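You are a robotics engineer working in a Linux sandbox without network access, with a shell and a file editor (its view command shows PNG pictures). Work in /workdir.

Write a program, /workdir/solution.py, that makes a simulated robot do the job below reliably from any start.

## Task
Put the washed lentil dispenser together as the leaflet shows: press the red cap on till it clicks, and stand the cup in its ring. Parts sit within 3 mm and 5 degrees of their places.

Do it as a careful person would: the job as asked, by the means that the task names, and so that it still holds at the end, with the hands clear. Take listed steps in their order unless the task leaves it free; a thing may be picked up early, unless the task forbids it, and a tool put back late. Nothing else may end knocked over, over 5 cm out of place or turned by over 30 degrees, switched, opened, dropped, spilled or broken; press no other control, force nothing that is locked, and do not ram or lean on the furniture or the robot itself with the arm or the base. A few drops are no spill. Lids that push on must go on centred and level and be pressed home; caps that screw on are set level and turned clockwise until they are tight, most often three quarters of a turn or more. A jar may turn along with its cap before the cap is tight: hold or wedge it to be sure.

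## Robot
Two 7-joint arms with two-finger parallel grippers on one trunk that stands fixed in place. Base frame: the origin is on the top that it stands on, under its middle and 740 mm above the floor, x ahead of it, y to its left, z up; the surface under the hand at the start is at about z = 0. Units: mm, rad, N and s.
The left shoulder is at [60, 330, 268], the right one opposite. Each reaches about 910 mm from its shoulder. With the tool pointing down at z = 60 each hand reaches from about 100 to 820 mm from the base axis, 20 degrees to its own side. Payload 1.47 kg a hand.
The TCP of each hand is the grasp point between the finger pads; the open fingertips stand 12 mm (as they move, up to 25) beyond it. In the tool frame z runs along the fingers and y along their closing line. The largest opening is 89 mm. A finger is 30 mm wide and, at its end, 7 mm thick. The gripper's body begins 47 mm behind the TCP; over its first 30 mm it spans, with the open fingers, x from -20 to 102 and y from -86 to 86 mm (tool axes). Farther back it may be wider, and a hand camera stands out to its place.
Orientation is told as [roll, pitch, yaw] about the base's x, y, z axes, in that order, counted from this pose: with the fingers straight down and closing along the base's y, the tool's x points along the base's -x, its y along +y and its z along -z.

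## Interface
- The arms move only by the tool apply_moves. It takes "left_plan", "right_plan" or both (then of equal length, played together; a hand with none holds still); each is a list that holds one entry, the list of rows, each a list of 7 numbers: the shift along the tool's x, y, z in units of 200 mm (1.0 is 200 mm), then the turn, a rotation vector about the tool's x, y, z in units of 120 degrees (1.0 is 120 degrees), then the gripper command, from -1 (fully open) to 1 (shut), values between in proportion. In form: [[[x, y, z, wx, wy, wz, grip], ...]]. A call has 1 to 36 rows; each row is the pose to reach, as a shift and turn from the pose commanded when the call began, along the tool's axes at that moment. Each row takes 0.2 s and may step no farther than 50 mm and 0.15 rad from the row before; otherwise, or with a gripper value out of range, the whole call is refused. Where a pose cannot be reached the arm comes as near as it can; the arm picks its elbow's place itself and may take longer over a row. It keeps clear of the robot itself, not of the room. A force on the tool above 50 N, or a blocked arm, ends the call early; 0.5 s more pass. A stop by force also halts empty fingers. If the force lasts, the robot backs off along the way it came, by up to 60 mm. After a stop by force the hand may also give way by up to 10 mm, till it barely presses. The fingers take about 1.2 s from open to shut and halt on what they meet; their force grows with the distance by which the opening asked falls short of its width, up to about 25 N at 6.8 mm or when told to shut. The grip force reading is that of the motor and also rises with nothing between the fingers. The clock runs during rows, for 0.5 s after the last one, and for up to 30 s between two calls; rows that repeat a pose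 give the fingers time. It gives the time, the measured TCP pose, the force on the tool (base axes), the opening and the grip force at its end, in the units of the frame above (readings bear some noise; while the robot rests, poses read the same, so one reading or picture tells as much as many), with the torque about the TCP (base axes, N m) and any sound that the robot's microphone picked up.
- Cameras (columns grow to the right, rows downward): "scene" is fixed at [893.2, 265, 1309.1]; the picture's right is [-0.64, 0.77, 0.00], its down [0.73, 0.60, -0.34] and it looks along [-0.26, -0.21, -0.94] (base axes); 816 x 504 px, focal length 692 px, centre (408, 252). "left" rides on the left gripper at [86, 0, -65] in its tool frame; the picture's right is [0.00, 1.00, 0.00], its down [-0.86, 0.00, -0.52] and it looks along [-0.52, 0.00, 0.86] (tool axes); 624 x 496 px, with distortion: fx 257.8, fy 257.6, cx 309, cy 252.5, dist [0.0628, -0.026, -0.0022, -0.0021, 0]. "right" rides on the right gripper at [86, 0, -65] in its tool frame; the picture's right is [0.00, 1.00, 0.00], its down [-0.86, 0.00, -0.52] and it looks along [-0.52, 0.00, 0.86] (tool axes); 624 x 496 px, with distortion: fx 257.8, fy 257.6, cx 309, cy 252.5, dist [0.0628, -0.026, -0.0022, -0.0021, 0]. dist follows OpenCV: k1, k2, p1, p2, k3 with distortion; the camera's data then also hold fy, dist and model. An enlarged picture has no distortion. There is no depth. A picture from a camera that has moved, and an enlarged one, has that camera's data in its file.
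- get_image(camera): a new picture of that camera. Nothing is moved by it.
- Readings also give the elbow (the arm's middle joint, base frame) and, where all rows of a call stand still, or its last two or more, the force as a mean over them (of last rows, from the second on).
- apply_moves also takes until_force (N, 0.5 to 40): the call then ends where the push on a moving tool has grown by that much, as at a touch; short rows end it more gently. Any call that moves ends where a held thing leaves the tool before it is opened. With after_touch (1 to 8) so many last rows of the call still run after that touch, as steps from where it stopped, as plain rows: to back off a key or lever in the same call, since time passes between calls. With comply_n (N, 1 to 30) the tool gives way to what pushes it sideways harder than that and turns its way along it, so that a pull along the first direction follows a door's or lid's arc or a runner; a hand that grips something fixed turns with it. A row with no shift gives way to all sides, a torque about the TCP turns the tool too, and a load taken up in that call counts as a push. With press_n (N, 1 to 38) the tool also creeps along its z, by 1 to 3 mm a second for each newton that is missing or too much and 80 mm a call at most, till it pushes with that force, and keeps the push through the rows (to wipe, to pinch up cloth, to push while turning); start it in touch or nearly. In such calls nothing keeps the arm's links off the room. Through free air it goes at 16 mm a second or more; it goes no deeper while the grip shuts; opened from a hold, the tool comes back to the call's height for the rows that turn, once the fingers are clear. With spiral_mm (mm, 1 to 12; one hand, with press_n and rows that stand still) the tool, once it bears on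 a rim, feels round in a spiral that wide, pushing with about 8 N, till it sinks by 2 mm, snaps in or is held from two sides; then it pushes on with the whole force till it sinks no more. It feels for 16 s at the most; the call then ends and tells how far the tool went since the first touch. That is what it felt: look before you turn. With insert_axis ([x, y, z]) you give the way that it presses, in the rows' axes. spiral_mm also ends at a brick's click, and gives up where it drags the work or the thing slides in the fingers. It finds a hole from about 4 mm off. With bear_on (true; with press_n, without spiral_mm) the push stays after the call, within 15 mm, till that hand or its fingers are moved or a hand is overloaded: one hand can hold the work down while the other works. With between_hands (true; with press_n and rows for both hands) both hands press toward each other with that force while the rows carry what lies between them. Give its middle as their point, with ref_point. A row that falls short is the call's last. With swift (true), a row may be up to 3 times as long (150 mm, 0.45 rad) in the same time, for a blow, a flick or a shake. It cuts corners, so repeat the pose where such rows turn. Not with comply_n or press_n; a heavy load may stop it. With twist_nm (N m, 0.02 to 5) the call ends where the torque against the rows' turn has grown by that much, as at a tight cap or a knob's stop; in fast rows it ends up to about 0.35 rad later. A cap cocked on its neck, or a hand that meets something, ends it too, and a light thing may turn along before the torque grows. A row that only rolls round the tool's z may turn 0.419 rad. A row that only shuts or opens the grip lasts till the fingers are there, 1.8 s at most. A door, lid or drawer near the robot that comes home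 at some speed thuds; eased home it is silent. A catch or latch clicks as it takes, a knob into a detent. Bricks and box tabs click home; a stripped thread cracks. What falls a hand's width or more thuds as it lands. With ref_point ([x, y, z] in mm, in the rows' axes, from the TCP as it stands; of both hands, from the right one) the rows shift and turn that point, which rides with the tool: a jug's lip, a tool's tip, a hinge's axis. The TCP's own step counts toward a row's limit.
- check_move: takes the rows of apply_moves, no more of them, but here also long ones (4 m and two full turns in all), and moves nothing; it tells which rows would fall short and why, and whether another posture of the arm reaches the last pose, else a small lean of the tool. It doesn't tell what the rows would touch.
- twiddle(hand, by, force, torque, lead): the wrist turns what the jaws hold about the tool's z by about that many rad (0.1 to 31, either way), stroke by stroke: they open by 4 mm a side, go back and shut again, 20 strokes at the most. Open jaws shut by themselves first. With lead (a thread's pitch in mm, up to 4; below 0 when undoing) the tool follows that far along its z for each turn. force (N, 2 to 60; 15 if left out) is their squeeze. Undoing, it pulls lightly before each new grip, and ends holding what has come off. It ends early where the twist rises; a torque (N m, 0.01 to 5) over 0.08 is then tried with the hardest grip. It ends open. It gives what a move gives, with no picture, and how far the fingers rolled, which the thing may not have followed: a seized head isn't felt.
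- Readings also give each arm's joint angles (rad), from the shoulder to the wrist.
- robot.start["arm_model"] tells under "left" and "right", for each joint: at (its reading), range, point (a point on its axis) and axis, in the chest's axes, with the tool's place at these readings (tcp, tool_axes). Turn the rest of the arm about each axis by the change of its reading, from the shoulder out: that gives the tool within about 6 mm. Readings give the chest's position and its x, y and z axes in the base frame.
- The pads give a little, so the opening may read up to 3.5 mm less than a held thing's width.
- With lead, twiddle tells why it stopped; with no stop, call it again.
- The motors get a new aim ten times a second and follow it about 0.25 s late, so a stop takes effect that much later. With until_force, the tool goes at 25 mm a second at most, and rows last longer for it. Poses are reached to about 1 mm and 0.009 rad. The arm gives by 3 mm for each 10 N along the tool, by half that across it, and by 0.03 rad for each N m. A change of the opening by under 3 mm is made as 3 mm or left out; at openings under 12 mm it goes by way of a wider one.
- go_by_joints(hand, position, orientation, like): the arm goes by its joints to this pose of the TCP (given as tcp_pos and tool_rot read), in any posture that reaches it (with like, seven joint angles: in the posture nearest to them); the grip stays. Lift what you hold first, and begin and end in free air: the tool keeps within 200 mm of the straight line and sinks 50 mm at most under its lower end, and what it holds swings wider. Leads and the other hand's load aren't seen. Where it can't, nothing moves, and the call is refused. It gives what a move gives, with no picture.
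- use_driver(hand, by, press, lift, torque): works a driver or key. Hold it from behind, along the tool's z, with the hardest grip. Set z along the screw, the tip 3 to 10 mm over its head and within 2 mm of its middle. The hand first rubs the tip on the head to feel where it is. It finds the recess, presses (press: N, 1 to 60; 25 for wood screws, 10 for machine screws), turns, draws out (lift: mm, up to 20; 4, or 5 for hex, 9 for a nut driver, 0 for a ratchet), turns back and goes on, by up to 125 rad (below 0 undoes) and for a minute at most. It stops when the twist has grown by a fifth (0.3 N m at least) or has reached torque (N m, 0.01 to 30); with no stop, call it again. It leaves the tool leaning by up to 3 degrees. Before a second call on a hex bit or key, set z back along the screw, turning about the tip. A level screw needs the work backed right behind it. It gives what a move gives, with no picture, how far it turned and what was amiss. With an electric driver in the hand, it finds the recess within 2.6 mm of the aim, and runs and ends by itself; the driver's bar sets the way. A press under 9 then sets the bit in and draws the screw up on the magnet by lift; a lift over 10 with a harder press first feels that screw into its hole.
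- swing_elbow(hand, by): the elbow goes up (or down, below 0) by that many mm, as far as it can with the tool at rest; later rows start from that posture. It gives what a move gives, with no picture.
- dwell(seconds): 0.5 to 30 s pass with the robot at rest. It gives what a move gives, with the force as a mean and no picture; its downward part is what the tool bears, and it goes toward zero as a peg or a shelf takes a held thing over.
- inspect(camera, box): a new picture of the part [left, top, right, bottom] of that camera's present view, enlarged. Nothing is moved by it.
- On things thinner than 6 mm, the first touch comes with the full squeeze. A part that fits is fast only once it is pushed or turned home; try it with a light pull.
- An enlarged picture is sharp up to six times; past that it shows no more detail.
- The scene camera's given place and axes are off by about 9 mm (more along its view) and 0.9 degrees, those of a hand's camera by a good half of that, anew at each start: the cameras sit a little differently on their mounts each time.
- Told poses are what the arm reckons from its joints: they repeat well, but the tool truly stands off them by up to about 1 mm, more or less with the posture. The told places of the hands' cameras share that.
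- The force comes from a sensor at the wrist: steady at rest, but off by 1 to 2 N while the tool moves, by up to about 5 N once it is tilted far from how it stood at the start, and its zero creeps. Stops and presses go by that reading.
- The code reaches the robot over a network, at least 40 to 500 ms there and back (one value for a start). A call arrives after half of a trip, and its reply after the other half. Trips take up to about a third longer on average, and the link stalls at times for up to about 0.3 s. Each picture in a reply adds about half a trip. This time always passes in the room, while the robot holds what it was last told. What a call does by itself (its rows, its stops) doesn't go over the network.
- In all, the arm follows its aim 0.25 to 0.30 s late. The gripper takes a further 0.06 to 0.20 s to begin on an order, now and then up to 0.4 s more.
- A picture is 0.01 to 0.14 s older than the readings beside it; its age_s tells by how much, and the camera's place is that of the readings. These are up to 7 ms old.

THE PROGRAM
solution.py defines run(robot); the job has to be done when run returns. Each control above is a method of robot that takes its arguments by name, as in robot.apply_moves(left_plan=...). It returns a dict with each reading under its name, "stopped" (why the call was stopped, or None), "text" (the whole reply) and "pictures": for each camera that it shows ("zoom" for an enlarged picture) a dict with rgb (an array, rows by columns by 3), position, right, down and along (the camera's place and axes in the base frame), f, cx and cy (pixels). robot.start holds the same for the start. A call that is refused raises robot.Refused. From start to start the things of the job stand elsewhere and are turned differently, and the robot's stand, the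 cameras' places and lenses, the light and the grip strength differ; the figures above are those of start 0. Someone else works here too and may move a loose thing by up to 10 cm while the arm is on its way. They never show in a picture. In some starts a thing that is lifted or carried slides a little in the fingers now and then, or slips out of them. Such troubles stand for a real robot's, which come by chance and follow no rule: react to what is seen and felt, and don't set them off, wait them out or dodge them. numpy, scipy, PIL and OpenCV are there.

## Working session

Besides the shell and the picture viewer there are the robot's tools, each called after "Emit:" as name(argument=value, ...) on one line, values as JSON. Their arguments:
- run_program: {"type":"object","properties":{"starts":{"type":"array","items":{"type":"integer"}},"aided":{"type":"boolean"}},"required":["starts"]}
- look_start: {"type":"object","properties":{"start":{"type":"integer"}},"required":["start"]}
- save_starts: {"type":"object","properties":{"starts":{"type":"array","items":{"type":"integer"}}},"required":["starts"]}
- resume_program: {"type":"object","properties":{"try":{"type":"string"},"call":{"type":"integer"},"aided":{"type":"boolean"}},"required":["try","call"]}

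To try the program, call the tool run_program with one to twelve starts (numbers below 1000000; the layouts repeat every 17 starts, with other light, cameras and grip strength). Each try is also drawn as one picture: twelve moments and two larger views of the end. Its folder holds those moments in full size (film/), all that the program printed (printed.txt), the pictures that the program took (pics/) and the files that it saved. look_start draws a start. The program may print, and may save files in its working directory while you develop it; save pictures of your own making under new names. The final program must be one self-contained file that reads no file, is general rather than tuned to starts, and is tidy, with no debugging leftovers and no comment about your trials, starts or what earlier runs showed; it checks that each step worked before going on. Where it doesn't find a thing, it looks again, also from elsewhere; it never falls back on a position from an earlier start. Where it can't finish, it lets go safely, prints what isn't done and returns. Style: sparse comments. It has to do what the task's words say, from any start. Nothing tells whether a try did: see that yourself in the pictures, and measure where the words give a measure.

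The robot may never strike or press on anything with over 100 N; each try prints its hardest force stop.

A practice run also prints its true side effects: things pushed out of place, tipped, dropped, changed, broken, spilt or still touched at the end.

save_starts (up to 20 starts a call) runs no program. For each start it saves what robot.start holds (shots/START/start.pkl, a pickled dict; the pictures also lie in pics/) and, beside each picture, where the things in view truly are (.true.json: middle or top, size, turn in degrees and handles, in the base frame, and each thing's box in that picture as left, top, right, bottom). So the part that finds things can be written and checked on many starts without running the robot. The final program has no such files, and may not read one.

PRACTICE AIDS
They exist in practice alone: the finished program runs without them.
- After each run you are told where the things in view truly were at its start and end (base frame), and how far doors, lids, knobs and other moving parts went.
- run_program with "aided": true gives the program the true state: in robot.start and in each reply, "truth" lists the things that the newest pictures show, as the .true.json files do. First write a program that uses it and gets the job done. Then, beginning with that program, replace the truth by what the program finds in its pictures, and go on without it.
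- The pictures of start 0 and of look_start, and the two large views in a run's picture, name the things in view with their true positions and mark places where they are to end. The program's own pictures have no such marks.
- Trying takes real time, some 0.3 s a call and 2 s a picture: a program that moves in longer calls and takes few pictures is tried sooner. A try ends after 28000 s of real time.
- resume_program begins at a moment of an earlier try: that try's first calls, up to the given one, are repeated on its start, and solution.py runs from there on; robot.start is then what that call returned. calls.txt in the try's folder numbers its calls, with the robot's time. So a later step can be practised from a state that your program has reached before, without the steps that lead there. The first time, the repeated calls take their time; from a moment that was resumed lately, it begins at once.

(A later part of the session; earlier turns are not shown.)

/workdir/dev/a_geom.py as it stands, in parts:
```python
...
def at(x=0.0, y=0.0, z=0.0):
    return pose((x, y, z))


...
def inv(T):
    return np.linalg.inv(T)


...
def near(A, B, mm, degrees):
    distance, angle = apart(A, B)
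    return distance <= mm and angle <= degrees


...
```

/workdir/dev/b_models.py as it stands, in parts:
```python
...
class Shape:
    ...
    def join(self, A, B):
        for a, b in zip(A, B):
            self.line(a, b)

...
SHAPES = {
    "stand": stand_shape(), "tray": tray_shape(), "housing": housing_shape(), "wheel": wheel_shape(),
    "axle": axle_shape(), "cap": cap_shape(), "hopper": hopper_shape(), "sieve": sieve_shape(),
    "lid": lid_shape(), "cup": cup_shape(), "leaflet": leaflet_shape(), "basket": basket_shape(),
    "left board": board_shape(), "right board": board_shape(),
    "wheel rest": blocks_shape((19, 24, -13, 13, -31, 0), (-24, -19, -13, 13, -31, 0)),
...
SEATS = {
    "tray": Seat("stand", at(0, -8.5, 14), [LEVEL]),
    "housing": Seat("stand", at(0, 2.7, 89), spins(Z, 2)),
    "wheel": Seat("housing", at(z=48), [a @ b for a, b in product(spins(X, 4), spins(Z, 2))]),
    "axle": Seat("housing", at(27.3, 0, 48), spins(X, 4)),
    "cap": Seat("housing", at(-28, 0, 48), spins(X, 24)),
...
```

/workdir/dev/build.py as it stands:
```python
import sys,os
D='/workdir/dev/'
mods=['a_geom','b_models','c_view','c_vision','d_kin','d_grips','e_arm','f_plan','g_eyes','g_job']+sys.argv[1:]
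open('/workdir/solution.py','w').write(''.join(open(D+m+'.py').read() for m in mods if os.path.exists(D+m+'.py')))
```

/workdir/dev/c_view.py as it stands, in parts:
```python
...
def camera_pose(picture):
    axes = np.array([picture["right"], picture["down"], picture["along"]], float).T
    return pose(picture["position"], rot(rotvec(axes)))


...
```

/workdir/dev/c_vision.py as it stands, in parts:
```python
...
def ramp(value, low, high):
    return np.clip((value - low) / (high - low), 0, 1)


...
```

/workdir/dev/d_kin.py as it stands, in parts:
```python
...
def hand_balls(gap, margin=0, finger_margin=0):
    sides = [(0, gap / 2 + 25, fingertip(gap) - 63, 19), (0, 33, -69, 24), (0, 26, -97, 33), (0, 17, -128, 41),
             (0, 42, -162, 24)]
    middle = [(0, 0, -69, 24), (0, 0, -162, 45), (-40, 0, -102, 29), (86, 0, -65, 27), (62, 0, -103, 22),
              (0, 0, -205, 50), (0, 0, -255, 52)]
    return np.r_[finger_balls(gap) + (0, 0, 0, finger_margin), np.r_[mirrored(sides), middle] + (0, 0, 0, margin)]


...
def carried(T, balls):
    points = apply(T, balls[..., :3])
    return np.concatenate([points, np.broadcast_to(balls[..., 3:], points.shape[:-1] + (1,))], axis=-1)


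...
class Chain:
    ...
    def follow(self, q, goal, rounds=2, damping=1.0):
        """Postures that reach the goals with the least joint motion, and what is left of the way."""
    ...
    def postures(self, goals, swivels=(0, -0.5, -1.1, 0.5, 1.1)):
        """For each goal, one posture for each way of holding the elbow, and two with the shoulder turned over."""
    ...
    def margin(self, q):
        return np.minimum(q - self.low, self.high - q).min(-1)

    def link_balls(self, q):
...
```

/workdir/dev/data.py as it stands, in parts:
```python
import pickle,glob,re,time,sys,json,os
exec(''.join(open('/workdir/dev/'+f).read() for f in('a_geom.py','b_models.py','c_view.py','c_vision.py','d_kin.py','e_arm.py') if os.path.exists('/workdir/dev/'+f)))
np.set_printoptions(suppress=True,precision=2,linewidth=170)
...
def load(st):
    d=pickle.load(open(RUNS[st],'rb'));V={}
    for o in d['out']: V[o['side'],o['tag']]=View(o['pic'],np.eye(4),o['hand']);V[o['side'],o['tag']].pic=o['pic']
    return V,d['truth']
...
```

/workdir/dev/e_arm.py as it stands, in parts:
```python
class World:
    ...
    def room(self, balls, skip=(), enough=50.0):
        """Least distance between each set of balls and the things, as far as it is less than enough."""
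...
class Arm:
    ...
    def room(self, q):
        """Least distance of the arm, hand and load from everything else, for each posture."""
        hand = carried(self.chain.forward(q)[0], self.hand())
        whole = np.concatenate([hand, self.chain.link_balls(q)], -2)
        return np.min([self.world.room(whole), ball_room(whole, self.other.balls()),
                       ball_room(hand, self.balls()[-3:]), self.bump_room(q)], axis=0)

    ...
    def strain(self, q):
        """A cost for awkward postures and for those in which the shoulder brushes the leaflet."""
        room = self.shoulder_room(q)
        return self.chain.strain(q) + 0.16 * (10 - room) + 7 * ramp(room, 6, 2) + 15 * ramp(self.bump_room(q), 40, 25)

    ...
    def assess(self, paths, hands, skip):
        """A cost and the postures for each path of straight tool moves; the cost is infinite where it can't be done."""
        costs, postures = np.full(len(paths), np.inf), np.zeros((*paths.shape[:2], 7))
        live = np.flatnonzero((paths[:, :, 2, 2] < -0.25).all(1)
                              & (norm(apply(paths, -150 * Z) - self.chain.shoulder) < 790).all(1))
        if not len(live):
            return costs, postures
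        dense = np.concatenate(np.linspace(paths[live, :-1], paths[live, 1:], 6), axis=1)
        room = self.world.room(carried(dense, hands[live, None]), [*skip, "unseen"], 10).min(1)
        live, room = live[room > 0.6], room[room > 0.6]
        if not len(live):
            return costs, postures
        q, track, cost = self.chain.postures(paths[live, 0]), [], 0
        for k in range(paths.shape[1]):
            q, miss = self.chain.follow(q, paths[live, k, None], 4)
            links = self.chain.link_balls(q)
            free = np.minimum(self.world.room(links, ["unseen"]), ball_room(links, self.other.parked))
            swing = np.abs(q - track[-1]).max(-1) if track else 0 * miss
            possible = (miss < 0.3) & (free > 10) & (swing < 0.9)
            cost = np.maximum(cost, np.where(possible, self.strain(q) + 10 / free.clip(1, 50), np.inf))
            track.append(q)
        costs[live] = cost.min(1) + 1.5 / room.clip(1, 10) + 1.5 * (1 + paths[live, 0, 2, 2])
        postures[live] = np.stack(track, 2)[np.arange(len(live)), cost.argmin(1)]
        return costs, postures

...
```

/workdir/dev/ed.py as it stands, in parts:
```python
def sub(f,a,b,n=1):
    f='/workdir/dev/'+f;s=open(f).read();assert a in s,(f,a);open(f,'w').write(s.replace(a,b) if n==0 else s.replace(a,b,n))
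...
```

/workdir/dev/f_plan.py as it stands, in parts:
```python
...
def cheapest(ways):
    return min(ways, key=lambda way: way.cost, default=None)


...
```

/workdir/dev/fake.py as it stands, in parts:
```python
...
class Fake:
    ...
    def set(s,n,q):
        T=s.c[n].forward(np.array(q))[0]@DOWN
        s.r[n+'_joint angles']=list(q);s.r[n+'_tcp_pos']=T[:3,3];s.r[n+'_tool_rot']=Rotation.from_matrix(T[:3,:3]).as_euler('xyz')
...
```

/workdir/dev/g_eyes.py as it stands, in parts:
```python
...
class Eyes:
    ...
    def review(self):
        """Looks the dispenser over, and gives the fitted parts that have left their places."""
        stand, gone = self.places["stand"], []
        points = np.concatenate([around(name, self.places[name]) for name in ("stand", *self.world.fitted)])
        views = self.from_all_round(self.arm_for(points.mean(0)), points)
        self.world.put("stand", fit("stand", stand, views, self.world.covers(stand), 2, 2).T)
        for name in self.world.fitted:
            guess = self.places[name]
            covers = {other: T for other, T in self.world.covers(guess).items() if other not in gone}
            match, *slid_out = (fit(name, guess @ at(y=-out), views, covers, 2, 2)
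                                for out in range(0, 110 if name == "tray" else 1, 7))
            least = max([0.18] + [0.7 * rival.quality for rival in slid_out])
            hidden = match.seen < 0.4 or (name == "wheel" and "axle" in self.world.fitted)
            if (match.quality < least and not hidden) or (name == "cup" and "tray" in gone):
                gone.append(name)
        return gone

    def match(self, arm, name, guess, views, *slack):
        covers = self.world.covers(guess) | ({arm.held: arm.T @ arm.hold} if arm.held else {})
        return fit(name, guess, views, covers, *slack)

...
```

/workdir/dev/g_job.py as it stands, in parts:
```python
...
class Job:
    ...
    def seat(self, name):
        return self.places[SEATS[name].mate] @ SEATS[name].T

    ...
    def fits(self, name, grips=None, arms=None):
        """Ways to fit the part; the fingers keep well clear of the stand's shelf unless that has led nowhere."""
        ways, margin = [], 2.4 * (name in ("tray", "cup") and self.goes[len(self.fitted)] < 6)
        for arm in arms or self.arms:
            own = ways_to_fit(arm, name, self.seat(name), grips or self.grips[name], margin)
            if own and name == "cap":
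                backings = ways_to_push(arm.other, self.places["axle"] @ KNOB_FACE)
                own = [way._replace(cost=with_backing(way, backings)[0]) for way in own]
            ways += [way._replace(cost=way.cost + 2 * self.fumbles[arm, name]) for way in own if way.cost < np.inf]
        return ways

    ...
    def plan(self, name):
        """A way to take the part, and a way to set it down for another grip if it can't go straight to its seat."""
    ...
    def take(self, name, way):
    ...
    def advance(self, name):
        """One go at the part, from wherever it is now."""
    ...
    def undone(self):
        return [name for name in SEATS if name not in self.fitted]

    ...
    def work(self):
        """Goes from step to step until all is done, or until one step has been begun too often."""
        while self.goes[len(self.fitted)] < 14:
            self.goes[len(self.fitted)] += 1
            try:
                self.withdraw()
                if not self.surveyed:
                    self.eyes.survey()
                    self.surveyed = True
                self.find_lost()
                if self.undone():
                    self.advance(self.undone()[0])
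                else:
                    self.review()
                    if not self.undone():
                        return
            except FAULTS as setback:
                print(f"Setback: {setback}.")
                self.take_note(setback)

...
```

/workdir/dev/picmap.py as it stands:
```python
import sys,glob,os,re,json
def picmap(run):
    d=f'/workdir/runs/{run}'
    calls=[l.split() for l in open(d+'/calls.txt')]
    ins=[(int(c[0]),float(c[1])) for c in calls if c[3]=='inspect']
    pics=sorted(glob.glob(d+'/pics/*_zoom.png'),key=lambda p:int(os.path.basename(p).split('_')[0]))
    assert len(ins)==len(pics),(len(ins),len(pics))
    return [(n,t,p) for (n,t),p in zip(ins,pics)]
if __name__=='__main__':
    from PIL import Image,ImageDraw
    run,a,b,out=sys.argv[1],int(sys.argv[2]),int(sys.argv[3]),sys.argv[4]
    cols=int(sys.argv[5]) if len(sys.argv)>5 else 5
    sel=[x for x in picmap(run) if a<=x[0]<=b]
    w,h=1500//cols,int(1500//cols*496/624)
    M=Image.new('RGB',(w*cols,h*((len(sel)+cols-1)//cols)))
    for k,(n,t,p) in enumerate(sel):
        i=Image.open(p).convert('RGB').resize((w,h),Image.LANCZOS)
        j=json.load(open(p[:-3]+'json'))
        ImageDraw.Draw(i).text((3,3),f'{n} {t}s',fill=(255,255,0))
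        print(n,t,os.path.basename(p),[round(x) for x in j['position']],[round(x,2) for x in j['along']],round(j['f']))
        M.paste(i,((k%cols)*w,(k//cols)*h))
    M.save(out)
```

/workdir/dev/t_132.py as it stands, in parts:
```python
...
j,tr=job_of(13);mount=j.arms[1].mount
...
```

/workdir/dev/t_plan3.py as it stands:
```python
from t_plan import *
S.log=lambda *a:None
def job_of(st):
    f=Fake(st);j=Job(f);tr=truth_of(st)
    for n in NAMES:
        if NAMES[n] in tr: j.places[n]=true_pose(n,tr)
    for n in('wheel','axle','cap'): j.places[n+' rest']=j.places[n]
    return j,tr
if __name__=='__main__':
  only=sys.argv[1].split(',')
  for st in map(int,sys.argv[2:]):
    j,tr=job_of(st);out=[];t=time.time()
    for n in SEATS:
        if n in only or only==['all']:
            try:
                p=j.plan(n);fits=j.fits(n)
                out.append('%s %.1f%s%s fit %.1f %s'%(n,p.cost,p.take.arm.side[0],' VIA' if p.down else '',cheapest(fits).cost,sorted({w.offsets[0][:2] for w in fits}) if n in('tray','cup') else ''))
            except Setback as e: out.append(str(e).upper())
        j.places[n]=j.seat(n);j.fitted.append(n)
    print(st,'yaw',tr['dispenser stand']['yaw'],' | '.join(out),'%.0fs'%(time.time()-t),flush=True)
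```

```bash
cd /workdir/dev && python build.py && cat t_132.py | head -30; ls ../shots | tr '\n' ' '; cat > t_link.py <<'E'
from fake import *
import glob,os
f=Fake(132 if os.path.exists('/workdir/shots/132') else 13);j=Job(f)
d=pickle.load(open('/workdir/runs/054_start132/state0558.pkl','rb'));j.places.update(d['places']);j.fitted+=d['fitted']
keep={k:v for k,v in j.places.items() if k in('hopper','sieve','lid')}
for n in (845,848,851,857,862,871,875,879,883,888,892,898,901,904,910,915):
    p=json.load(open(f'/workdir/runs/054_start132/pics/{n}_zoom.json'))
    cam=camera_pose(p)
    for arm in j.arms:
        T=cam@inv(arm.mount)
        q,miss=arm.chain.follow(arm.chain.postures(T[None]),T[None,None])
        q=q[0];ok=(miss[0]<1)&(arm.chain.margin(q)>.12)
        skip=set(SHAPES)-set(keep)
        print(n,arm.side,T[:3,3].round(),T[:3,2],'links',j.world.room(arm.chain.link_balls(q),skip,200)[ok].round(),'strain',arm.strain(q)[ok].round(1),'hand',j.world.room(carried(T,hand_balls(60)),skip,200).round())
E
python t_link.py
```

```text
from t_plan3 import *
from picmap import picmap
from PIL import Image
run='052_start132';PM=picmap(run);byn={n:p for n,t,p in PM}
def pic(p): j=json.load(open(p[:-3]+'json'));j['rgb']=np.array(Image.open(p).convert('RGB'));return j
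j,tr=job_of(13);mount=j.arms[1].mount
def V(n,cor,gap=OPEN):
    d=pic(byn[n]);T=camera_pose(d)@inv(mount);v=View(d,cor,carried(T,jaw_balls(gap)));v.tool=T;return v
stand=at(439,47)@turn(Z,-160)
views=[V(n,np.eye(4)) for n,t,p in PM[16:20]]
for mm, degrees in ((11, 2), (4, 1), (2.5, 0.7), (1.5, 0.5)):
    matches = [fit("stand", stand, [view], {}, mm, degrees) for view in views]
    cor, stand = mount_correction(views, matches)
    for view in views: view.T = view.told @ cor
def overlay(v,n,T,col,im=None):
    im=np.ascontiguousarray((v.rgb[...,::-1]*255).astype(np.uint8)) if im is None else im
    P,D,ok=SHAPES[n].outline(apply(inv(T),v.eye));P=apply(T,P)
    for u in v.project(P[ok&v.shows(P)]): cv2.circle(im,tuple(int(q) for q in u*8),12,col,-1,cv2.LINE_AA,3)
    return im
def d6(A,B):
    d=difference(A,B);return np.r_[d[:3],np.degrees(d[3:])].round(1)
if __name__=='__main__':
  print(d6(np.eye(4),cor),[round(m.quality,2) for m in matches])
  vs=[V(n,cor,22.5) for n in (650,653,656,662)]
  m=best_match('cup',np.array([505,205,35.]),vs[:3],{});print(m.quality,m.T[:3,3]);m=fit('cup',m.T,vs,{},4,4);print(m.quality,m.T[:3,3])
  arm=j.arms[1];arm.held='cup';hold0=inv(vs[-1].tool)@m.T;print('grip',inv(hold0)[:3].round(2),share_in_sight('cup',inv(hold0),4.5))
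  j.places['stand']=stand
  for n in SEATS: j.places[n]=j.seat(n)
  j.places.pop('cup')
  arm.hold=arm.settled_hold=hold0;arm.clarity=1;arm.pinch=Grip(inv(hold0),4.5,22,0,False);arm.link.reading['left_finger_gap']=4
0 1 10 11 12 13 14 15 16 2 3 4 5 6 7 8 9 845 right [ 475. -259.  175.] [-0.21 -0.37 -0.9 ] links [177. 173. 162. 180. 187. 187.] strain [ 0.   0.1  0.2  0.1 10.2  0.4] hand 151.0
845 left [ 475. -260.  175.] [-0.21 -0.37 -0.9 ] links [100. 105. 108.  89.  74.  89.  74.] strain [0.  0.1 0.1 0.1 0.2 0.7 0.8] hand 151.0
848 right [ 474. -260.  143.] [-0.2  -0.38 -0.9 ] links [157. 152. 139. 161. 170. 170.] strain [ 0.   0.1  0.2  0.1 10.1  0.4] hand 119.0
848 left [ 474. -260.  143.] [-0.2  -0.38 -0.9 ] links [75. 82. 86. 66. 52. 65. 52.] strain [0.  0.  0.1 0.1 0.2 0.7 0.8] hand 119.0
851 right [ 464. -278.   98.] [-0.2  -0.37 -0.91] links [151. 145. 130. 157. 167. 167.] strain [ 0.   0.1  0.2  0.1 10.3  0.4] hand 74.0
851 left [ 465. -279.   98.] [-0.2  -0.37 -0.91] links [51. 60. 67. 39. 23. 39. 23.] strain [0.  0.  0.1 0.1 0.2 0.7 0.7] hand 74.0
857 right [ 457. -292.   67.] [-0.2  -0.37 -0.91] links [153. 146. 130. 160. 169. 169.] strain [ 0.   0.1  0.2  0.1 10.   0.4] hand 42.0
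857 left [ 458. -292.   66.] [-0.2  -0.37 -0.91] links [40. 52. 60. 24.  8. 24.  8.] strain [0.  0.  0.1 0.1 0.2 0.7 0.6] hand 42.0
862 right [ 457. -292.  207.] [-0.19 -0.38 -0.91] links [200. 200. 200. 200. 200. 200.] strain [0.  0.1 0.3 0.1 9.7 0.4] hand 180.0
862 left [ 458. -292.  206.] [-0.19 -0.38 -0.91] links [126. 131. 134. 113.  95. 113.  95.] strain [0.2 0.3 0.4 0.3 0.3 0.9 0.7] hand 181.0
871 right [ 305. -186.  231.] [ 0.25  0.29 -0.92] links [200. 200. 200. 200. 200. 200.] strain [0.5 0.6 0.6 0.5 0.5 1.2] hand 162.0
871 left [ 305. -187.  230.] [ 0.25  0.29 -0.92] links [200. 200. 200. 200. 200. 200. 200.] strain [0.  0.1 0.2 0.1 0.2 1.  0.5] hand 163.0
875 right [305. -65. 231.] [ 0.25 -0.29 -0.92] links [200. 200. 200. 200. 200. 200.] strain [ 0.   0.1  0.2  0.1  0.2 10.3] hand 48.0
875 left [305. -66. 231.] [ 0.25 -0.29 -0.92] links [166. 160. 150. 173. 189. 173.] strain [0.  0.1 0.2 0.1 0.2 0.8] hand 48.0
879 right [ 324. -218.  230.] [ 0.25  0.29 -0.92] links [200. 200. 200. 200. 200. 200.] strain [0.4 0.5 0.5 0.4 6.8 0.8] hand 176.0
879 left [ 325. -219.  229.] [ 0.25  0.29 -0.92] links [200. 200. 200. 200. 192. 200. 192.] strain [0.  0.1 0.2 0.1 0.1 1.  0.5] hand 176.0
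883 right [325. -96. 230.] [ 0.24 -0.29 -0.93] links [200. 200. 200. 200. 200. 200.] strain [ 0.   0.1  0.2  0.1  0.2 10.3] hand 58.0
883 left [325. -97. 230.] [ 0.24 -0.29 -0.93] links [154. 151. 143. 158. 169. 158.] strain [0.  0.1 0.2 0.1 0.2 0.8] hand 59.0
888 right [ 351. -242.  216.] [ 0.25  0.29 -0.92] links [200. 200. 200. 200. 200. 200. 200.] strain [0.4 0.5 0.5 0.4 9.9 1.2 0.8] hand 184.0
888 left [ 351. -243.  216.] [ 0.25  0.29 -0.92] links [196. 200. 200. 178. 163. 178. 163.] strain [0.3 0.4 0.5 0.4 0.5 1.4 0.9] hand 184.0
892 right [ 350. -120.  216.] [ 0.25 -0.29 -0.92] links [198. 197. 194. 199. 197. 199. 197.] strain [ 0.   0.1  0.2  0.1  0.2 10.4  1.1] hand 62.0
892 left [ 350. -121.  215.] [ 0.25 -0.29 -0.92] links [133. 133. 133. 133. 133. 133.] strain [0.  0.1 0.2 0.1 0.2 0.8] hand 63.0
898 right [ 329. -200.  176.] [ 0.35  0.11 -0.93] links [200. 200. 200. 200. 200.] strain [0.7 0.7 0.7 0.8 0.7] hand 143.0
898 left [ 328. -200.  175.] [ 0.35  0.11 -0.93] links [200. 200. 200. 196. 193. 196. 193.] strain [0.  0.1 0.2 0.1 0.1 1.1 0.5] hand 143.0
901 right [ 330. -198.  117.] [ 0.35  0.1  -0.93] links [200. 200.] strain [0.9 0.9] hand 84.0
901 left [ 329. -198.  116.] [ 0.35  0.1  -0.93] links [166. 174. 185. 161. 157. 161. 157.] strain [0.  0.1 0.2 0.1 0.1 1.2 0.5] hand 84.0
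904 right [ 347. -194.   71.] [ 0.35  0.1  -0.93] links [200. 200. 200.] strain [1.1 1.  1.3] hand 38.0
904 left [ 346. -194.   70.] [ 0.35  0.1  -0.93] links [137. 147. 160. 130. 125. 130. 125.] strain [0.  0.1 0.2 0.  0.1 1.3 0.5] hand 37.0
910 right [ 359. -191.   39.] [ 0.35  0.1  -0.93] links [168. 197. 167. 167.] strain [1.2 1.1 1.1 1.4] hand 6.0
910 left [ 359. -191.   38.] [ 0.35  0.1  -0.93] links [121. 133. 147. 112. 104. 104.] strain [0.  0.1 0.1 0.  0.1 0.6] hand 6.0
915 right [ 359. -191.  179.] [ 0.35  0.1  -0.93] links [200. 200. 200. 200. 200. 200.] strain [0.5 0.5 0.5 0.6 0.6 1.1] hand 144.0
915 left [ 358. -191.  178.] [ 0.35  0.1  -0.93] links [178. 183. 191. 174. 171. 174. 171.] strain [0.  0.1 0.2 0.1 0.1 1.1 0.5] hand 145.0
```

```bash
cd /workdir/dev && cat > t_link.py <<'E'
from fake import *
f=Fake(13);j=Job(f)
d=pickle.load(open('/workdir/runs/054_start132/state0558.pkl','rb'));j.places.update(d['places']);j.fitted+=d['fitted']
skip=set(SHAPES)-{'hopper','sieve','lid'}
sees=[];fh=open('/workdir/runs/054_start132/sees.pkl','rb')
while True:
    try: sees.append(pickle.load(fh))
    except EOFError: break
last={s['n']:s for s in sees}
R,L=j.arms
tool=last[134]['told']@inv(L.mount);hold=inv(tool)@last[134]['T']
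def show(tag,arm,T):
    q,miss=arm.chain.follow(arm.chain.postures(T[None]),T[None,None])
    q=q[0];ok=(miss[0]<1)&(arm.chain.margin(q)>.12);b=arm.chain.link_balls(q)[ok]
    print(tag,arm.side,T[:3,3].round(),T[:3,2],'links',j.world.room(b,skip,200).round(),'which',[int(j.world.room(x[:,None],skip,200).argmin()) for x in b],'strain',arm.strain(q)[ok].round(1),'hand',j.world.room(carried(T,hand_balls(60)[-2:]),skip,200).round())
T=last[175]['T']@inv(hold)
for up in (0,30,140): show('down+%d'%up,L,at(z=up)@T)
for n in (163,166,169,175): show(n,R,last[n]['told']@inv(R.mount))
for n in (938,941):
    p=json.load(open(f'/workdir/runs/054_start132/pics/{n}_zoom.json'));show(n,R,camera_pose(p)@inv(R.mount))
E
python t_link.py
```

```text
down+0 left [ 476. -207.   46.] [-0.06 -0.24 -0.97] links [ 32.  -1. -10.  -1. -10.] which [7, 6, 6, 6, 6] strain [0.8 0.7 0.5 1.2 0.9] hand 103.0
down+30 left [ 476. -207.   76.] [-0.06 -0.24 -0.97] links [20. 15. 20. 15.] which [7, 6, 7, 6] strain [0.7 0.5 1.2 0.9] hand 113.0
down+140 left [ 476. -207.  186.] [-0.06 -0.24 -0.97] links [101.  96. 101.  96.] which [7, 6, 7, 6] strain [0.7 0.5 1.2 1. ] hand 155.0
163 right [ 450. -167.  175.] [ 0.25 -0.45 -0.86] links [117. 117. 118. 116. 115. 116. 115.] which [7, 7, 7, 7, 7, 7, 7] strain [ 0.   0.1  0.3  0.1  9.9 10.7  0.4] hand 61.0
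166 right [ 451. -169.  117.] [ 0.25 -0.44 -0.86] links [81. 80. 78. 81. 82. 81. 82.] which [7, 7, 7, 7, 7, 7, 7] strain [ 0.   0.1  0.3  0.1  9.1 10.7  0.5] hand 25.0
169 right [ 463. -190.   75.] [ 0.25 -0.44 -0.86] links [74. 73. 68. 75. 76. 76.] which [7, 7, 7, 7, 7, 7] strain [0.  0.1 0.2 0.1 8.4 0.7] hand 23.0
175 right [ 471. -205.   45.] [ 0.25 -0.45 -0.86] links [78. 77. 71. 78. 79. 79.] which [7, 7, 7, 7, 7, 7] strain [0.  0.1 0.2 0.1 0.6 0.9] hand 26.0
938 right [ 428. -295.  228.] [ 0.25  0.29 -0.93] links [200. 200. 200. 200. 200. 200. 200.] which [0, 0, 0, 0, 0, 0, 0] strain [0.  0.1 0.2 9.3 9.6 0.8 0.5] hand 200.0
941 right [ 375. -173.  209.] [ 0.49 -0.29 -0.82] links [200. 200. 200. 200. 200. 200. 200.] which [0, 0, 0, 0, 0, 0, 0] strain [ 0.   0.1  0.1  0.2  0.3 10.6  1.2] hand 157.0
```

```bash
cd /workdir/dev && grep -n "SEATS = " -A 16 b_models.py d_grips.py | head -40; cat t_review.py; cat t_plan3.py; ls ../runs | tr '\n' ' '; df -h /workdir | tail -1; nproc
```

```text
b_models.py:304:SEATS = {
b_models.py-305-    "tray": Seat("stand", at(0, -8.5, 14), [LEVEL]),
b_models.py-306-    "housing": Seat("stand", at(0, 2.7, 89), spins(Z, 2)),
b_models.py-307-    "wheel": Seat("housing", at(z=48), [a @ b for a, b in product(spins(X, 4), spins(Z, 2))]),
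b_models.py-308-    "axle": Seat("housing", at(27.3, 0, 48), spins(X, 4)),
b_models.py-309-    "cap": Seat("housing", at(-28, 0, 48), spins(X, 24)),
b_models.py-310-    "hopper": Seat("housing", at(z=70), spins(Z, 2)),
b_models.py-311-    "sieve": Seat("hopper", at(z=74), spins(Z, 2)),
b_models.py-312-    "lid": Seat("sieve", at(z=15), spins(Z, 4)),
b_models.py-313-    "cup": Seat("stand", at(0, 2.7, 18), [LEVEL]),
b_models.py-314-}
b_models.py-315-
b_models.py-316-# The tray swivels in the grip, so it is led in with its far end tipped down on the base.
b_models.py-317-TIPPED = at(0, -50, 18) @ turn(X, -5) @ at(0, 50, -18)
b_models.py-318-
b_models.py-319-# Ways in: the part's offsets from its seat, ending where it is lined up and about to enter.
b_models.py-320-WAYS_IN = {
from t_cup import *
from picmap import picmap
import multiprocessing as mp
mount=setup(0)[2][0].mount
def do(run):
    try:
        st=sorted(glob.glob(run+'/state*.pkl'))[-1];d=pickle.load(open(st,'rb'))
        if len(d['fitted'])<9: return None
        pics=sorted(glob.glob(run+'/pics/*_zoom.png'),key=lambda p:int(p.split('/')[-1].split('_')[0]))[-4:]
    except Exception: return None
    w=World();w.places.update(d['places']);best_=None
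    for cor in d['cor']:
        vs=[]
        for p in pics:
            j=json.load(open(p[:-3]+'json'));j['rgb']=np.array(Image.open(p).convert('RGB'));vs.append(View(j,cor,carried(camera_pose(j)@inv(mount),jaw_balls(30))))
        m=fit('stand',w.places['stand'],vs,w.covers(w.places['stand']),2,2)
        if best_ is None or m.quality>best_[0].quality: best_=m,vs
    m,vs=best_;w.fitted=d['fitted'];w.put('stand',m.T);out={}
    for n in d['fitted']:
        g=w.places[n];m=fit(n,g,vs,w.covers(g),2,2);out[n]=(m.quality,m.seen,norm((m.T-g)[:3,3]))
    g=w.places['tray'];cov=w.covers(g)
    out['alt']=max((fit('tray',g@at(y=-k),vs,cov,2,2).quality,k) for k in range(8,110,6))+(0,)
    return run,out
if __name__=='__main__':
    runs=sorted(sum((glob.glob('/workdir/runs/%s_*'%b) for b in ('044','048','050','051','053')),[]))
    with mp.Pool(2) as p: R=[r for r in p.map(do,runs,1) if r]
    for r,o in R: print(r[-12:],' '.join('%s %.2f/%.1f/%.0f'%(n[:3],*v) for n,v in o.items()))
from t_plan import *
S.log=lambda *a:None
def job_of(st):
    f=Fake(st);j=Job(f);tr=truth_of(st)
    for n in NAMES:
        if NAMES[n] in tr: j.places[n]=true_pose(n,tr)
    for n in('wheel','axle','cap'): j.places[n+' rest']=j.places[n]
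    return j,tr
if __name__=='__main__':
  only=sys.argv[1].split(',')
  for st in map(int,sys.argv[2:]):
    j,tr=job_of(st);out=[];t=time.time()
    for n in SEATS:
        if n in only or only==['all']:
            try:
                p=j.plan(n);fits=j.fits(n)
                out.append('%s %.1f%s%s fit %.1f %s'%(n,p.cost,p.take.arm.side[0],' VIA' if p.down else '',cheapest(fits).cost,sorted({w.offsets[0][:2] for w in fits}) if n in('tray','cup') else ''))
            except Setback as e: out.append(str(e).upper())
        j.places[n]=j.seat(n);j.fitted.append(n)
    print(st,'yaw',tr['dispenser stand']['yaw'],' | '.join(out),'%.0fs'%(time.time()-t),flush=True)
002_start1 003_start0 004_start0 005_start0 006_start7 007_start0 008_start0 009_start0 010_start1 010_start10 010_start11 010_start12 010_start13 010_start16 010_start3 010_start4 010_start5 010_start7 010_start8 010_start9 011_start10 011_start11 012_start10 012_start11 013_start10 013_start11 014_start10 015_start10 016_start10 017_start10 018_start10 019_start10 020_start10 021_start10 022_start10 023_start10 024_start10 025_start10 026_start10 027_start10 028_start10 029_start10 030_start10 031_start10 032_start10 033_start10 034_start10 035_start18 035_start19 035_start20 036_start17 036_start21 036_start22 036_start23 036_start24 036_start27 037_start25 037_start26 037_start28 037_start29 037_start30 037_start31 037_start32 037_start33 037_start41 038_start34 038_start35 038_start36 038_start37 038_start38 038_start39 038_start40 038_start43 038_start44 039_start42 039_start45 039_start46 039_start47 039_start48 039_start49 039_start50 039_start55 039_start56 040_start51 040_start52 040_start53 040_start54 040_start57 040_start58 040_start60 040_start61 040_start65 041_start53 042_start53 043_start0 043_start53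 044_start59 044_start62 044_start63 044_start64 044_start66 044_start67 044_start68 044_start70 044_start74 045_start62 046_start63 047_start0 048_start104 048_start69 048_start71 048_start72 048_start79 048_start80 048_start87 048_start91 048_start96 049_start102 049_start103 049_start105 049_start106 049_start107 049_start108 049_start109 049_start110 049_start111 050_start102 050_start112 050_start113 050_start114 050_start115 050_start116 050_start117 050_start118 051_start119 051_start120 051_start121 051_start122 051_start123 051_start124 051_start125 051_start126 051_start127 052_start128 052_start129 052_start130 052_start131 052_start132 052_start133 052_start134 052_start135 052_start136 053_start132 054_start132 /dev/vda        252G   12G   71G  14% /
2
```

```bash
cd /workdir/dev && sed -i "s/('044','048','050','051','053')/('048','050','051','053','054')/; s/norm((m.T-g)\[:3,3\]))$/norm((m.T-g)[:3,3]),apart(m.T,g)[1])/; s/+(0,)$/+(0,0)/; s#'%s %.2f/%.1f/%.0f'#'%s %.2f/%.1f/%.0f/%.0f'#" t_review.py && time python t_review.py
```

```text
048_start104 tra 0.27/0.9/2/4 hou 0.54/1.1/1/1 whe 0.13/0.2/4/1 axl 0.32/0.4/1/1 cap 0.33/1.2/1/2 hop 0.36/0.8/1/1 sie 0.36/0.2/3/1 lid 0.42/2.1/1/0 cup 0.43/0.6/2/3 alt 0.25/8.0/0/0
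/048_start69 tra 0.46/1.0/1/1 hou 0.57/1.0/1/0 whe 0.13/0.3/2/2 axl 0.44/0.5/2/0 cap 0.38/1.3/1/1 hop 0.51/1.0/2/0 sie 0.60/0.3/3/1 lid 0.53/2.2/0/1 cup 0.65/0.6/0/1 alt 0.41/8.0/0/0
/048_start71 tra 0.40/0.9/2/1 hou 0.48/0.9/1/1 whe 0.10/0.2/1/1 axl 0.38/0.7/2/1 cap 0.62/0.9/4/1 hop 0.47/0.9/1/1 sie 0.39/0.8/5/1 lid 0.41/2.1/3/1 cup 0.49/0.4/1/1 alt 0.41/8.0/0/0
/048_start72 tra 0.41/0.7/2/2 hou 0.51/1.1/1/0 whe 0.19/0.3/3/1 axl 0.38/0.4/1/1 cap 0.35/1.8/1/0 hop 0.42/0.8/1/1 sie 0.72/0.3/6/1 lid 0.49/2.1/2/0 cup 0.54/0.6/0/2 alt 0.33/8.0/0/0
/048_start79 tra 0.37/0.7/0/1 hou 0.59/0.9/1/0 whe 0.17/0.3/3/1 axl 0.44/0.7/2/0 cap 0.38/0.9/2/1 hop 0.50/0.8/2/1 sie 0.90/0.1/2/0 lid 0.51/2.1/0/0 cup 0.49/0.4/1/2 alt 0.30/8.0/0/0
/048_start80 tra 0.39/0.8/1/2 hou 0.66/1.1/1/0 whe 0.24/0.2/5/1 axl 0.35/0.4/1/1 cap 0.48/1.6/2/1 hop 0.49/0.8/1/0 sie 0.38/0.9/5/2 lid 0.46/2.2/1/0 cup 0.54/0.6/1/1 alt 0.41/8.0/0/0
/048_start87 tra 0.33/1.0/2/2 hou 0.50/1.1/2/0 whe 0.28/0.4/2/1 axl 0.28/0.5/1/2 cap 0.39/1.4/2/1 hop 0.40/0.9/2/1 sie 0.29/1.2/7/1 lid 0.43/2.1/2/0 cup 0.40/0.6/1/1 alt 0.33/8.0/0/0
/048_start91 tra 0.35/0.8/1/1 hou 0.50/1.2/1/1 whe 0.27/0.3/5/2 axl 0.41/0.6/2/1 cap 0.37/1.0/1/1 hop 0.40/1.0/1/0 sie 0.39/1.0/6/1 lid 0.46/2.2/2/1 cup 0.32/0.4/1/2 alt 0.27/8.0/0/0
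/048_start96 tra 0.27/0.7/1/1 hou 0.51/1.1/1/0 whe 0.22/0.3/4/1 axl 0.35/0.7/2/1 cap 0.33/0.9/1/1 hop 0.42/0.9/2/1 sie 0.61/0.2/4/3 lid 0.43/2.1/0/0 cup 0.40/0.4/2/3 alt 0.20/8.0/0/0
050_start102 tra 0.28/0.9/1/2 hou 0.46/1.1/3/1 whe 0.35/0.1/5/1 axl 0.33/0.5/2/1 cap 0.43/1.4/2/2 hop 0.30/1.0/2/2 sie 0.33/1.1/7/1 lid 0.39/2.1/3/1 cup 0.38/0.4/2/2 alt 0.25/8.0/0/0
050_start112 tra 0.25/0.9/3/1 hou 0.39/1.0/2/0 whe 0.28/0.1/3/0 axl 0.35/0.4/2/0 cap 0.33/1.9/1/0 hop 0.37/0.9/1/0 sie 0.28/0.5/4/1 lid 0.42/2.0/1/0 cup 0.54/0.4/2/2 alt 0.19/8.0/0/0
050_start113 tra 0.29/0.8/1/2 hou 0.52/1.0/0/0 whe 0.12/0.3/3/0 axl 0.43/0.6/1/1 cap 0.30/1.0/1/1 hop 0.39/0.8/2/1 sie 0.26/0.9/5/2 lid 0.46/2.2/1/1 cup 0.45/0.4/2/2 alt 0.23/8.0/0/0
050_start114 tra 0.36/0.8/2/3 hou 0.63/1.1/1/0 whe 0.29/0.3/5/0 axl 0.31/0.4/1/1 cap 0.41/1.6/1/1 hop 0.45/0.8/2/1 sie 0.68/0.1/3/2 lid 0.46/2.1/1/0 cup 0.45/0.6/0/1 alt 0.32/8.0/0/0
050_start115 tra 0.39/1.0/1/1 hou 0.52/1.1/1/0 whe 0.20/0.2/3/2 axl 0.47/0.9/1/1 cap 0.44/0.9/1/0 hop 0.46/1.0/1/1 sie 0.66/0.3/5/1 lid 0.52/2.1/1/0 cup 0.50/0.5/1/1 alt 0.34/8.0/0/0
050_start116 tra 0.39/0.8/1/1 hou 0.51/1.2/1/0 whe 0.11/0.3/2/1 axl 0.49/0.5/1/0 cap 0.54/1.5/1/1 hop 0.44/0.9/2/1 sie 0.72/0.1/3/1 lid 0.51/2.2/1/0 cup 0.59/0.5/1/1 alt 0.33/8.0/0/0
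050_start117 tra 0.43/1.0/2/0 hou 0.48/0.9/0/0 whe 0.14/0.4/3/1 axl 0.45/0.3/1/1 cap 0.34/1.6/0/1 hop 0.39/0.9/1/1 sie 0.61/0.3/1/1 lid 0.40/2.1/1/0 cup 0.62/0.6/1/1 alt 0.32/8.0/0/0
050_start118 tra 0.41/0.8/1/1 hou 0.57/1.0/2/0 whe 0.07/0.1/2/0 axl 0.50/1.0/1/0 cap 0.43/0.9/1/0 hop 0.52/0.9/2/1 sie 0.44/1.2/7/1 lid 0.57/2.1/2/1 cup 0.50/0.5/1/1 alt 0.39/8.0/0/0
051_start119 tra 0.36/0.9/1/3 hou 0.52/1.2/1/0 whe 0.08/0.3/2/1 axl 0.45/0.5/1/1 cap 0.52/1.6/1/0 hop 0.42/0.9/2/1 sie 0.83/0.2/1/1 lid 0.52/2.1/1/0 cup 0.55/0.5/0/1 alt 0.25/8.0/0/0
051_start120 tra 0.32/1.0/2/2 hou 0.48/1.1/1/0 whe 0.25/0.2/6/1 axl 0.36/0.5/2/1 cap 0.33/1.3/1/1 hop 0.45/0.8/2/1 sie 0.26/0.7/4/2 lid 0.42/2.1/1/1 cup 0.42/0.6/4/3 alt 0.25/8.0/0/0
051_start121 tra 0.33/0.9/1/3 hou 0.57/0.9/0/0 whe 0.20/0.3/3/1 axl 0.37/0.4/1/1 cap 0.48/1.5/1/0 hop 0.45/0.8/3/1 sie 0.65/0.3/4/1 lid 0.47/2.1/1/0 cup 0.47/0.6/0/0 alt 0.21/8.0/0/0
051_start122 tra 0.37/0.8/2/1 hou 0.48/1.1/1/0 whe 0.07/0.2/1/1 axl 0.46/0.7/2/1 cap 0.69/0.7/1/1 hop 0.43/0.8/2/0 sie 0.56/0.3/3/4 lid 0.51/2.0/1/0 cup 0.59/0.4/1/1 alt 0.34/8.0/0/0
051_start123 tra 0.44/0.8/2/1 hou 0.50/0.8/1/1 whe 0.32/0.2/5/1 axl 0.41/0.4/1/1 cap 0.37/1.8/3/0 hop 0.39/0.8/2/2 sie 0.41/0.6/3/3 lid 0.44/2.1/2/0 cup 0.66/0.5/2/1 alt 0.32/8.0/0/0
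051_start124 tra 0.40/0.9/3/0 hou 0.46/1.0/2/1 whe 0.20/0.3/1/1 axl 0.39/0.7/1/1 cap 0.52/1.4/0/0 hop 0.41/0.9/2/1 sie 0.74/0.0/0/1 lid 0.46/2.0/1/0 cup 0.76/0.4/1/1 alt 0.38/8.0/0/0
051_start125 tra 0.28/0.7/3/1 hou 0.58/1.1/1/0 whe 0.10/0.3/1/0 axl 0.39/0.7/1/1 cap 0.35/0.8/1/0 hop 0.44/0.9/2/1 sie 0.69/0.2/2/1 lid 0.47/2.0/1/1 cup 0.41/0.3/1/2 alt 0.25/8.0/0/0
051_start126 tra 0.36/0.8/5/3 hou 0.54/1.1/2/0 whe 0.10/0.3/3/1 axl 0.36/0.7/2/1 cap 0.35/0.8/0/0 hop 0.44/0.9/1/1 sie 0.47/0.3/4/2 lid 0.48/2.1/1/0 cup 0.44/0.4/2/3 alt 0.32/8.0/0/0
051_start127 tra 0.41/0.9/1/1 hou 0.58/1.1/2/0 whe 0.11/0.2/3/1 axl 0.49/0.5/1/1 cap 0.52/1.7/1/1 hop 0.45/0.9/1/1 sie 0.85/0.2/2/1 lid 0.51/2.1/1/0 cup 0.61/0.5/1/1 alt 0.29/32.0/0/0
053_start132 tra 0.22/0.9/4/3 hou 0.50/0.9/1/1 whe 0.23/0.2/3/1 axl 0.53/0.9/2/0 cap 0.40/0.9/2/1 hop 0.44/1.0/2/2 sie 0.66/0.4/5/1 lid 0.54/2.1/2/0 cup 0.60/0.5/3/2 alt 0.52/80.0/0/0
054_start132 tra 0.39/0.9/1/0 hou 0.52/1.1/1/0 whe 0.15/0.2/1/2 axl 0.50/0.9/2/1 cap 0.40/0.9/2/1 hop 0.44/0.9/3/0 sie 0.16/0.8/5/0 lid 0.45/2.0/11/13 cup 0.60/0.5/0/0 alt 0.39/8.0/0/0
real	1m20.215s
user	2m33.676s
sys	0m1.020s
```

```bash
cd /workdir/dev && cat > t_link2.py <<'E'
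from t_plan3 import *
import multiprocessing as mp
def clear(j,w):
    b=w.arm.chain.link_balls(np.concatenate(np.linspace(w.postures[:-1],w.postures[1:],5)))
    return j.world.room(b,set(SHAPES)-set(j.fitted),99).min()
def do(st):
    j,tr=job_of(st);out=[]
    for n in SEATS:
        if n in ('hopper','sieve','lid','cup'):
            p=j.plan(n);fits=j.fits(n)
            w=cheapest(fits if p.down else [f for f in fits if f.arm is p.take.arm and f.grip is p.take.grip])
            out.append('%s %.1f%s take %.0f%s fit %.0f'%(n,p.cost,p.take.arm.side[0],clear(j,p.take),' down %.0f'%clear(j,p.down) if p.down else '',clear(j,w)))
        j.places[n]=j.seat(n);j.fitted.append(n)
    return '%d yaw %d '%(st,tr['dispenser stand']['yaw'])+' | '.join(out)
if __name__=='__main__':
    with mp.Pool(2) as p:
        for r in p.imap(do,range(17)): print(r,flush=True)
E
time python t_link2.py
```

```text
0 yaw 115 hopper 0.7r take 99 fit 99 | sieve 1.1r take 99 fit 99 | lid 0.7r take 99 fit 99 | cup 3.0l take 32 fit 35
1 yaw -31 hopper 0.7r take 99 fit 99 | sieve 1.1r take 99 fit 99 | lid 0.9l take 45 fit 99 | cup 2.8l take 99 fit 38
2 yaw 48 hopper 0.8r take 99 fit 99 | sieve 1.2r take 99 fit 99 | lid 0.8l take 41 fit 99 | cup 4.0l take 99 down 21 fit 47
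3 yaw -180 hopper 0.8r take 99 fit 99 | sieve 1.1r take 99 fit 99 | lid 1.0r take 48 fit 99 | cup 3.5l take 99 down 99 fit 73
4 yaw 66 hopper 0.7r take 99 fit 99 | sieve 1.1r take 99 fit 99 | lid 0.7r take 93 fit 99 | cup 8.3l take 99 down 52 fit 11
5 yaw 87 hopper 0.7r take 99 fit 99 | sieve 1.1r take 74 fit 99 | lid 0.9r take 24 fit 99 | cup 6.6l take 99 fit 15
6 yaw -138 hopper 0.8r take 99 fit 99 | sieve 1.2r take 99 fit 99 | lid 0.8r take 99 fit 99 | cup 4.9l take 99 down 38 fit 52
7 yaw -143 hopper 0.7r take 99 fit 99 | sieve 1.1r take 99 fit 99 | lid 0.7r take 99 fit 99 | cup 3.1l take 99 fit 99
Still running in the background as job /tmp/bash_jobs.1000/a82a813b3b72 (pid 23397).
```

```bash
sleep 420; cat /tmp/bash_jobs.1000/a82a813b3b72/stdout | tail -10; cd /workdir/dev; grep -n "def ramp" -A4 *.py | head; cat ed.py
```

```text
4 yaw 66 hopper 0.7r take 99 fit 99 | sieve 1.1r take 99 fit 99 | lid 0.7r take 93 fit 99 | cup 8.3l take 99 down 52 fit 11
5 yaw 87 hopper 0.7r take 99 fit 99 | sieve 1.1r take 74 fit 99 | lid 0.9r take 24 fit 99 | cup 6.6l take 99 fit 15
6 yaw -138 hopper 0.8r take 99 fit 99 | sieve 1.2r take 99 fit 99 | lid 0.8r take 99 fit 99 | cup 4.9l take 99 down 38 fit 52
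7 yaw -143 hopper 0.7r take 99 fit 99 | sieve 1.1r take 99 fit 99 | lid 0.7r take 99 fit 99 | cup 3.1l take 99 fit 99
8 yaw 42 hopper 0.7r take 99 fit 99 | sieve 1.1l take 99 fit 99 | lid 0.9r take 99 fit 99 | cup 3.6l take 99 down 99 fit 45
9 yaw 97 hopper 0.7r take 99 fit 99 | sieve 1.1r take 99 fit 99 | lid 0.7r take 43 fit 99 | cup 4.4r take 19 fit 27
10 yaw 19 hopper 0.7r take 99 fit 99 | sieve 1.1r take 99 fit 99 | lid 0.8r take 38 fit 99 | cup 3.7l take 35 down 99 fit 55
11 yaw -144 hopper 0.8r take 99 fit 99 | sieve 1.3r take 94 fit 99 | lid 1.2r take 32 fit 99 | cup 3.2l take 99 fit 90
12 yaw 57 hopper 0.7r take 99 fit 99 | sieve 1.1r take 99 fit 99 | lid 0.7r take 93 fit 99 | cup 3.7l take 99 down 46 fit 36
13 yaw -160 hopper 0.7r take 99 fit 99 | sieve 1.1r take 99 fit 99 | lid 0.7r take 99 fit 99 | cup 2.9l take 99 fit 68
c_vision.py:74:def ramp(value, low, high):
c_vision.py-75-    return np.clip((value - low) / (high - low), 0, 1)
c_vision.py-76-
c_vision.py-77-
c_vision.py-78-def lookup(image, pixels):
def sub(f,a,b,n=1):
    f='/workdir/dev/'+f;s=open(f).read();assert a in s,(f,a);open(f,'w').write(s.replace(a,b) if n==0 else s.replace(a,b,n))
def block(f,start,end,new):
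    "replace from start up to (not including) end"
    f='/workdir/dev/'+f;s=open(f).read();i=s.index(start);j=s.index(end,i+1) if end else len(s);open(f,'w').write(s[:i]+new+s[j:])
```

```bash
cd /workdir/dev; kill -- -$(cat /tmp/bash_jobs.1000/a82a813b3b72/pid) 2>/dev/null; cp /tmp/bash_jobs.1000/a82a813b3b72/stdout /tmp/before.txt; tail -3 /tmp/before.txt; cat > _e.py <<'E'
from ed import *
sub('e_arm.py','''            possible = (miss < 0.3) & (free > 10) & (swing < 0.9)
            cost = np.maximum(cost, np.where(possible, self.strain(q) + 10 / free.clip(1, 50), np.inf))
''','''            possible = (miss < 0.3) & (free > 10) & (swing < 0.9)
            brushing = ramp(self.world.room(links, set(SHAPES) - set(self.world.fitted)), 50, 10)
            cost = np.maximum(cost, np.where(possible, self.strain(q) + 10 / free.clip(1, 50) + 3 * brushing, np.inf))
''')
sub('g_eyes.py','''            if (match.quality < least and not hidden) or (name == "cup" and "tray" in gone):
                gone.append(name)
''','''            stayed = hidden or (match.quality > least and near(match.T, guess, 10, 7))
            if not stayed or ("tray" if name == "cup" else SEATS[name].mate) in gone:
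                gone.append(name)
''')
sub('g_job.py','''and self.goes[len(self.fitted)] < 6)''','''and self.goes[name] < 8)''')
sub('g_job.py','''        while self.goes[len(self.fitted)] < 14:
            self.goes[len(self.fitted)] += 1
''','''        while self.goes[step := next(iter(self.undone()), "review")] < 20:
            self.goes[step] += 1
''')
sub('g_job.py','''                if self.undone():
                    self.advance(self.undone()[0])
''','''                if self.undone():
                    self.advance(self.undone()[0])
''')
E
python _e.py; python build.py; python --version; (time python t_link2.py) > /tmp/after.txt 2>&1 &
sleep 570; cat /tmp/after.txt
```

```text
11 yaw -144 hopper 0.8r take 99 fit 99 | sieve 1.3r take 94 fit 99 | lid 1.2r take 32 fit 99 | cup 3.2l take 99 fit 90
12 yaw 57 hopper 0.7r take 99 fit 99 | sieve 1.1r take 99 fit 99 | lid 0.7r take 93 fit 99 | cup 3.7l take 99 down 46 fit 36
13 yaw -160 hopper 0.7r take 99 fit 99 | sieve 1.1r take 99 fit 99 | lid 0.7r take 99 fit 99 | cup 2.9l take 99 fit 68
Python 3.13.15
0 yaw 115 hopper 0.7r take 99 fit 99 | sieve 1.1r take 99 fit 99 | lid 0.7r take 99 fit 99 | cup 4.7l take 32 fit 48
1 yaw -31 hopper 0.7r take 99 fit 99 | sieve 1.1r take 99 fit 99 | lid 1.0l take 56 fit 99 | cup 3.0l take 99 fit 52
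2 yaw 48 hopper 0.8r take 99 fit 99 | sieve 1.2r take 99 fit 99 | lid 0.9l take 49 fit 99 | cup 6.0l take 99 down 48 fit 62
3 yaw -180 hopper 0.8r take 99 fit 99 | sieve 1.1r take 99 fit 99 | lid 1.0r take 53 fit 99 | cup 3.5l take 99 down 99 fit 73
4 yaw 66 hopper 0.7r take 99 fit 99 | sieve 1.1r take 99 fit 99 | lid 0.7r take 93 fit 99 | cup 10.0l take 99 down 99 fit 14
5 yaw 87 hopper 0.7r take 99 fit 99 | sieve 1.1r take 74 fit 99 | lid 0.9r take 60 fit 99 | cup 9.3l take 99 fit 15
```

```bash
sleep 500; cat /tmp/after.txt
```

```text
0 yaw 115 hopper 0.7r take 99 fit 99 | sieve 1.1r take 99 fit 99 | lid 0.7r take 99 fit 99 | cup 4.7l take 32 fit 48
1 yaw -31 hopper 0.7r take 99 fit 99 | sieve 1.1r take 99 fit 99 | lid 1.0l take 56 fit 99 | cup 3.0l take 99 fit 52
2 yaw 48 hopper 0.8r take 99 fit 99 | sieve 1.2r take 99 fit 99 | lid 0.9l take 49 fit 99 | cup 6.0l take 99 down 48 fit 62
3 yaw -180 hopper 0.8r take 99 fit 99 | sieve 1.1r take 99 fit 99 | lid 1.0r take 53 fit 99 | cup 3.5l take 99 down 99 fit 73
4 yaw 66 hopper 0.7r take 99 fit 99 | sieve 1.1r take 99 fit 99 | lid 0.7r take 93 fit 99 | cup 10.0l take 99 down 99 fit 14
5 yaw 87 hopper 0.7r take 99 fit 99 | sieve 1.1r take 74 fit 99 | lid 0.9r take 60 fit 99 | cup 9.3l take 99 fit 15
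6 yaw -138 hopper 0.8r take 99 fit 99 | sieve 1.2r take 99 fit 99 | lid 0.8r take 99 fit 99 | cup 6.4l take 99 down 50 fit 52
7 yaw -143 hopper 0.7r take 99 fit 99 | sieve 1.1r take 99 fit 99 | lid 0.7r take 99 fit 99 | cup 3.1l take 99 fit 99
8 yaw 42 hopper 0.7r take 99 fit 99 | sieve 1.1l take 99 fit 99 | lid 0.9r take 99 fit 99 | cup 4.4l take 99 down 99 fit 59
9 yaw 97 hopper 0.7r take 99 fit 99 | sieve 1.1r take 99 fit 99 | lid 0.8r take 56 fit 99 | cup 8.2r take 20 down 86 fit 29
10 yaw 19 hopper 0.7r take 99 fit 99 | sieve 1.1r take 99 fit 99 | lid 0.9r take 52 fit 99 | cup 4.6l take 51 down 45 fit 55
11 yaw -144 hopper 0.8r take 99 fit 99 | sieve 1.3r take 94 fit 99 | lid 1.7r take 56 fit 99 | cup 3.2l take 99 fit 90
12 yaw 57 hopper 0.7r take 99 fit 99 | sieve 1.1r take 99 fit 99 | lid 0.7r take 93 fit 99 | cup 4.4l take 99 down 99 fit 42
13 yaw -160 hopper 0.7r take 99 fit 99 | sieve 1.1r take 99 fit 99 | lid 0.7r take 99 fit 99 | cup 2.9l take 99 fit 68
```

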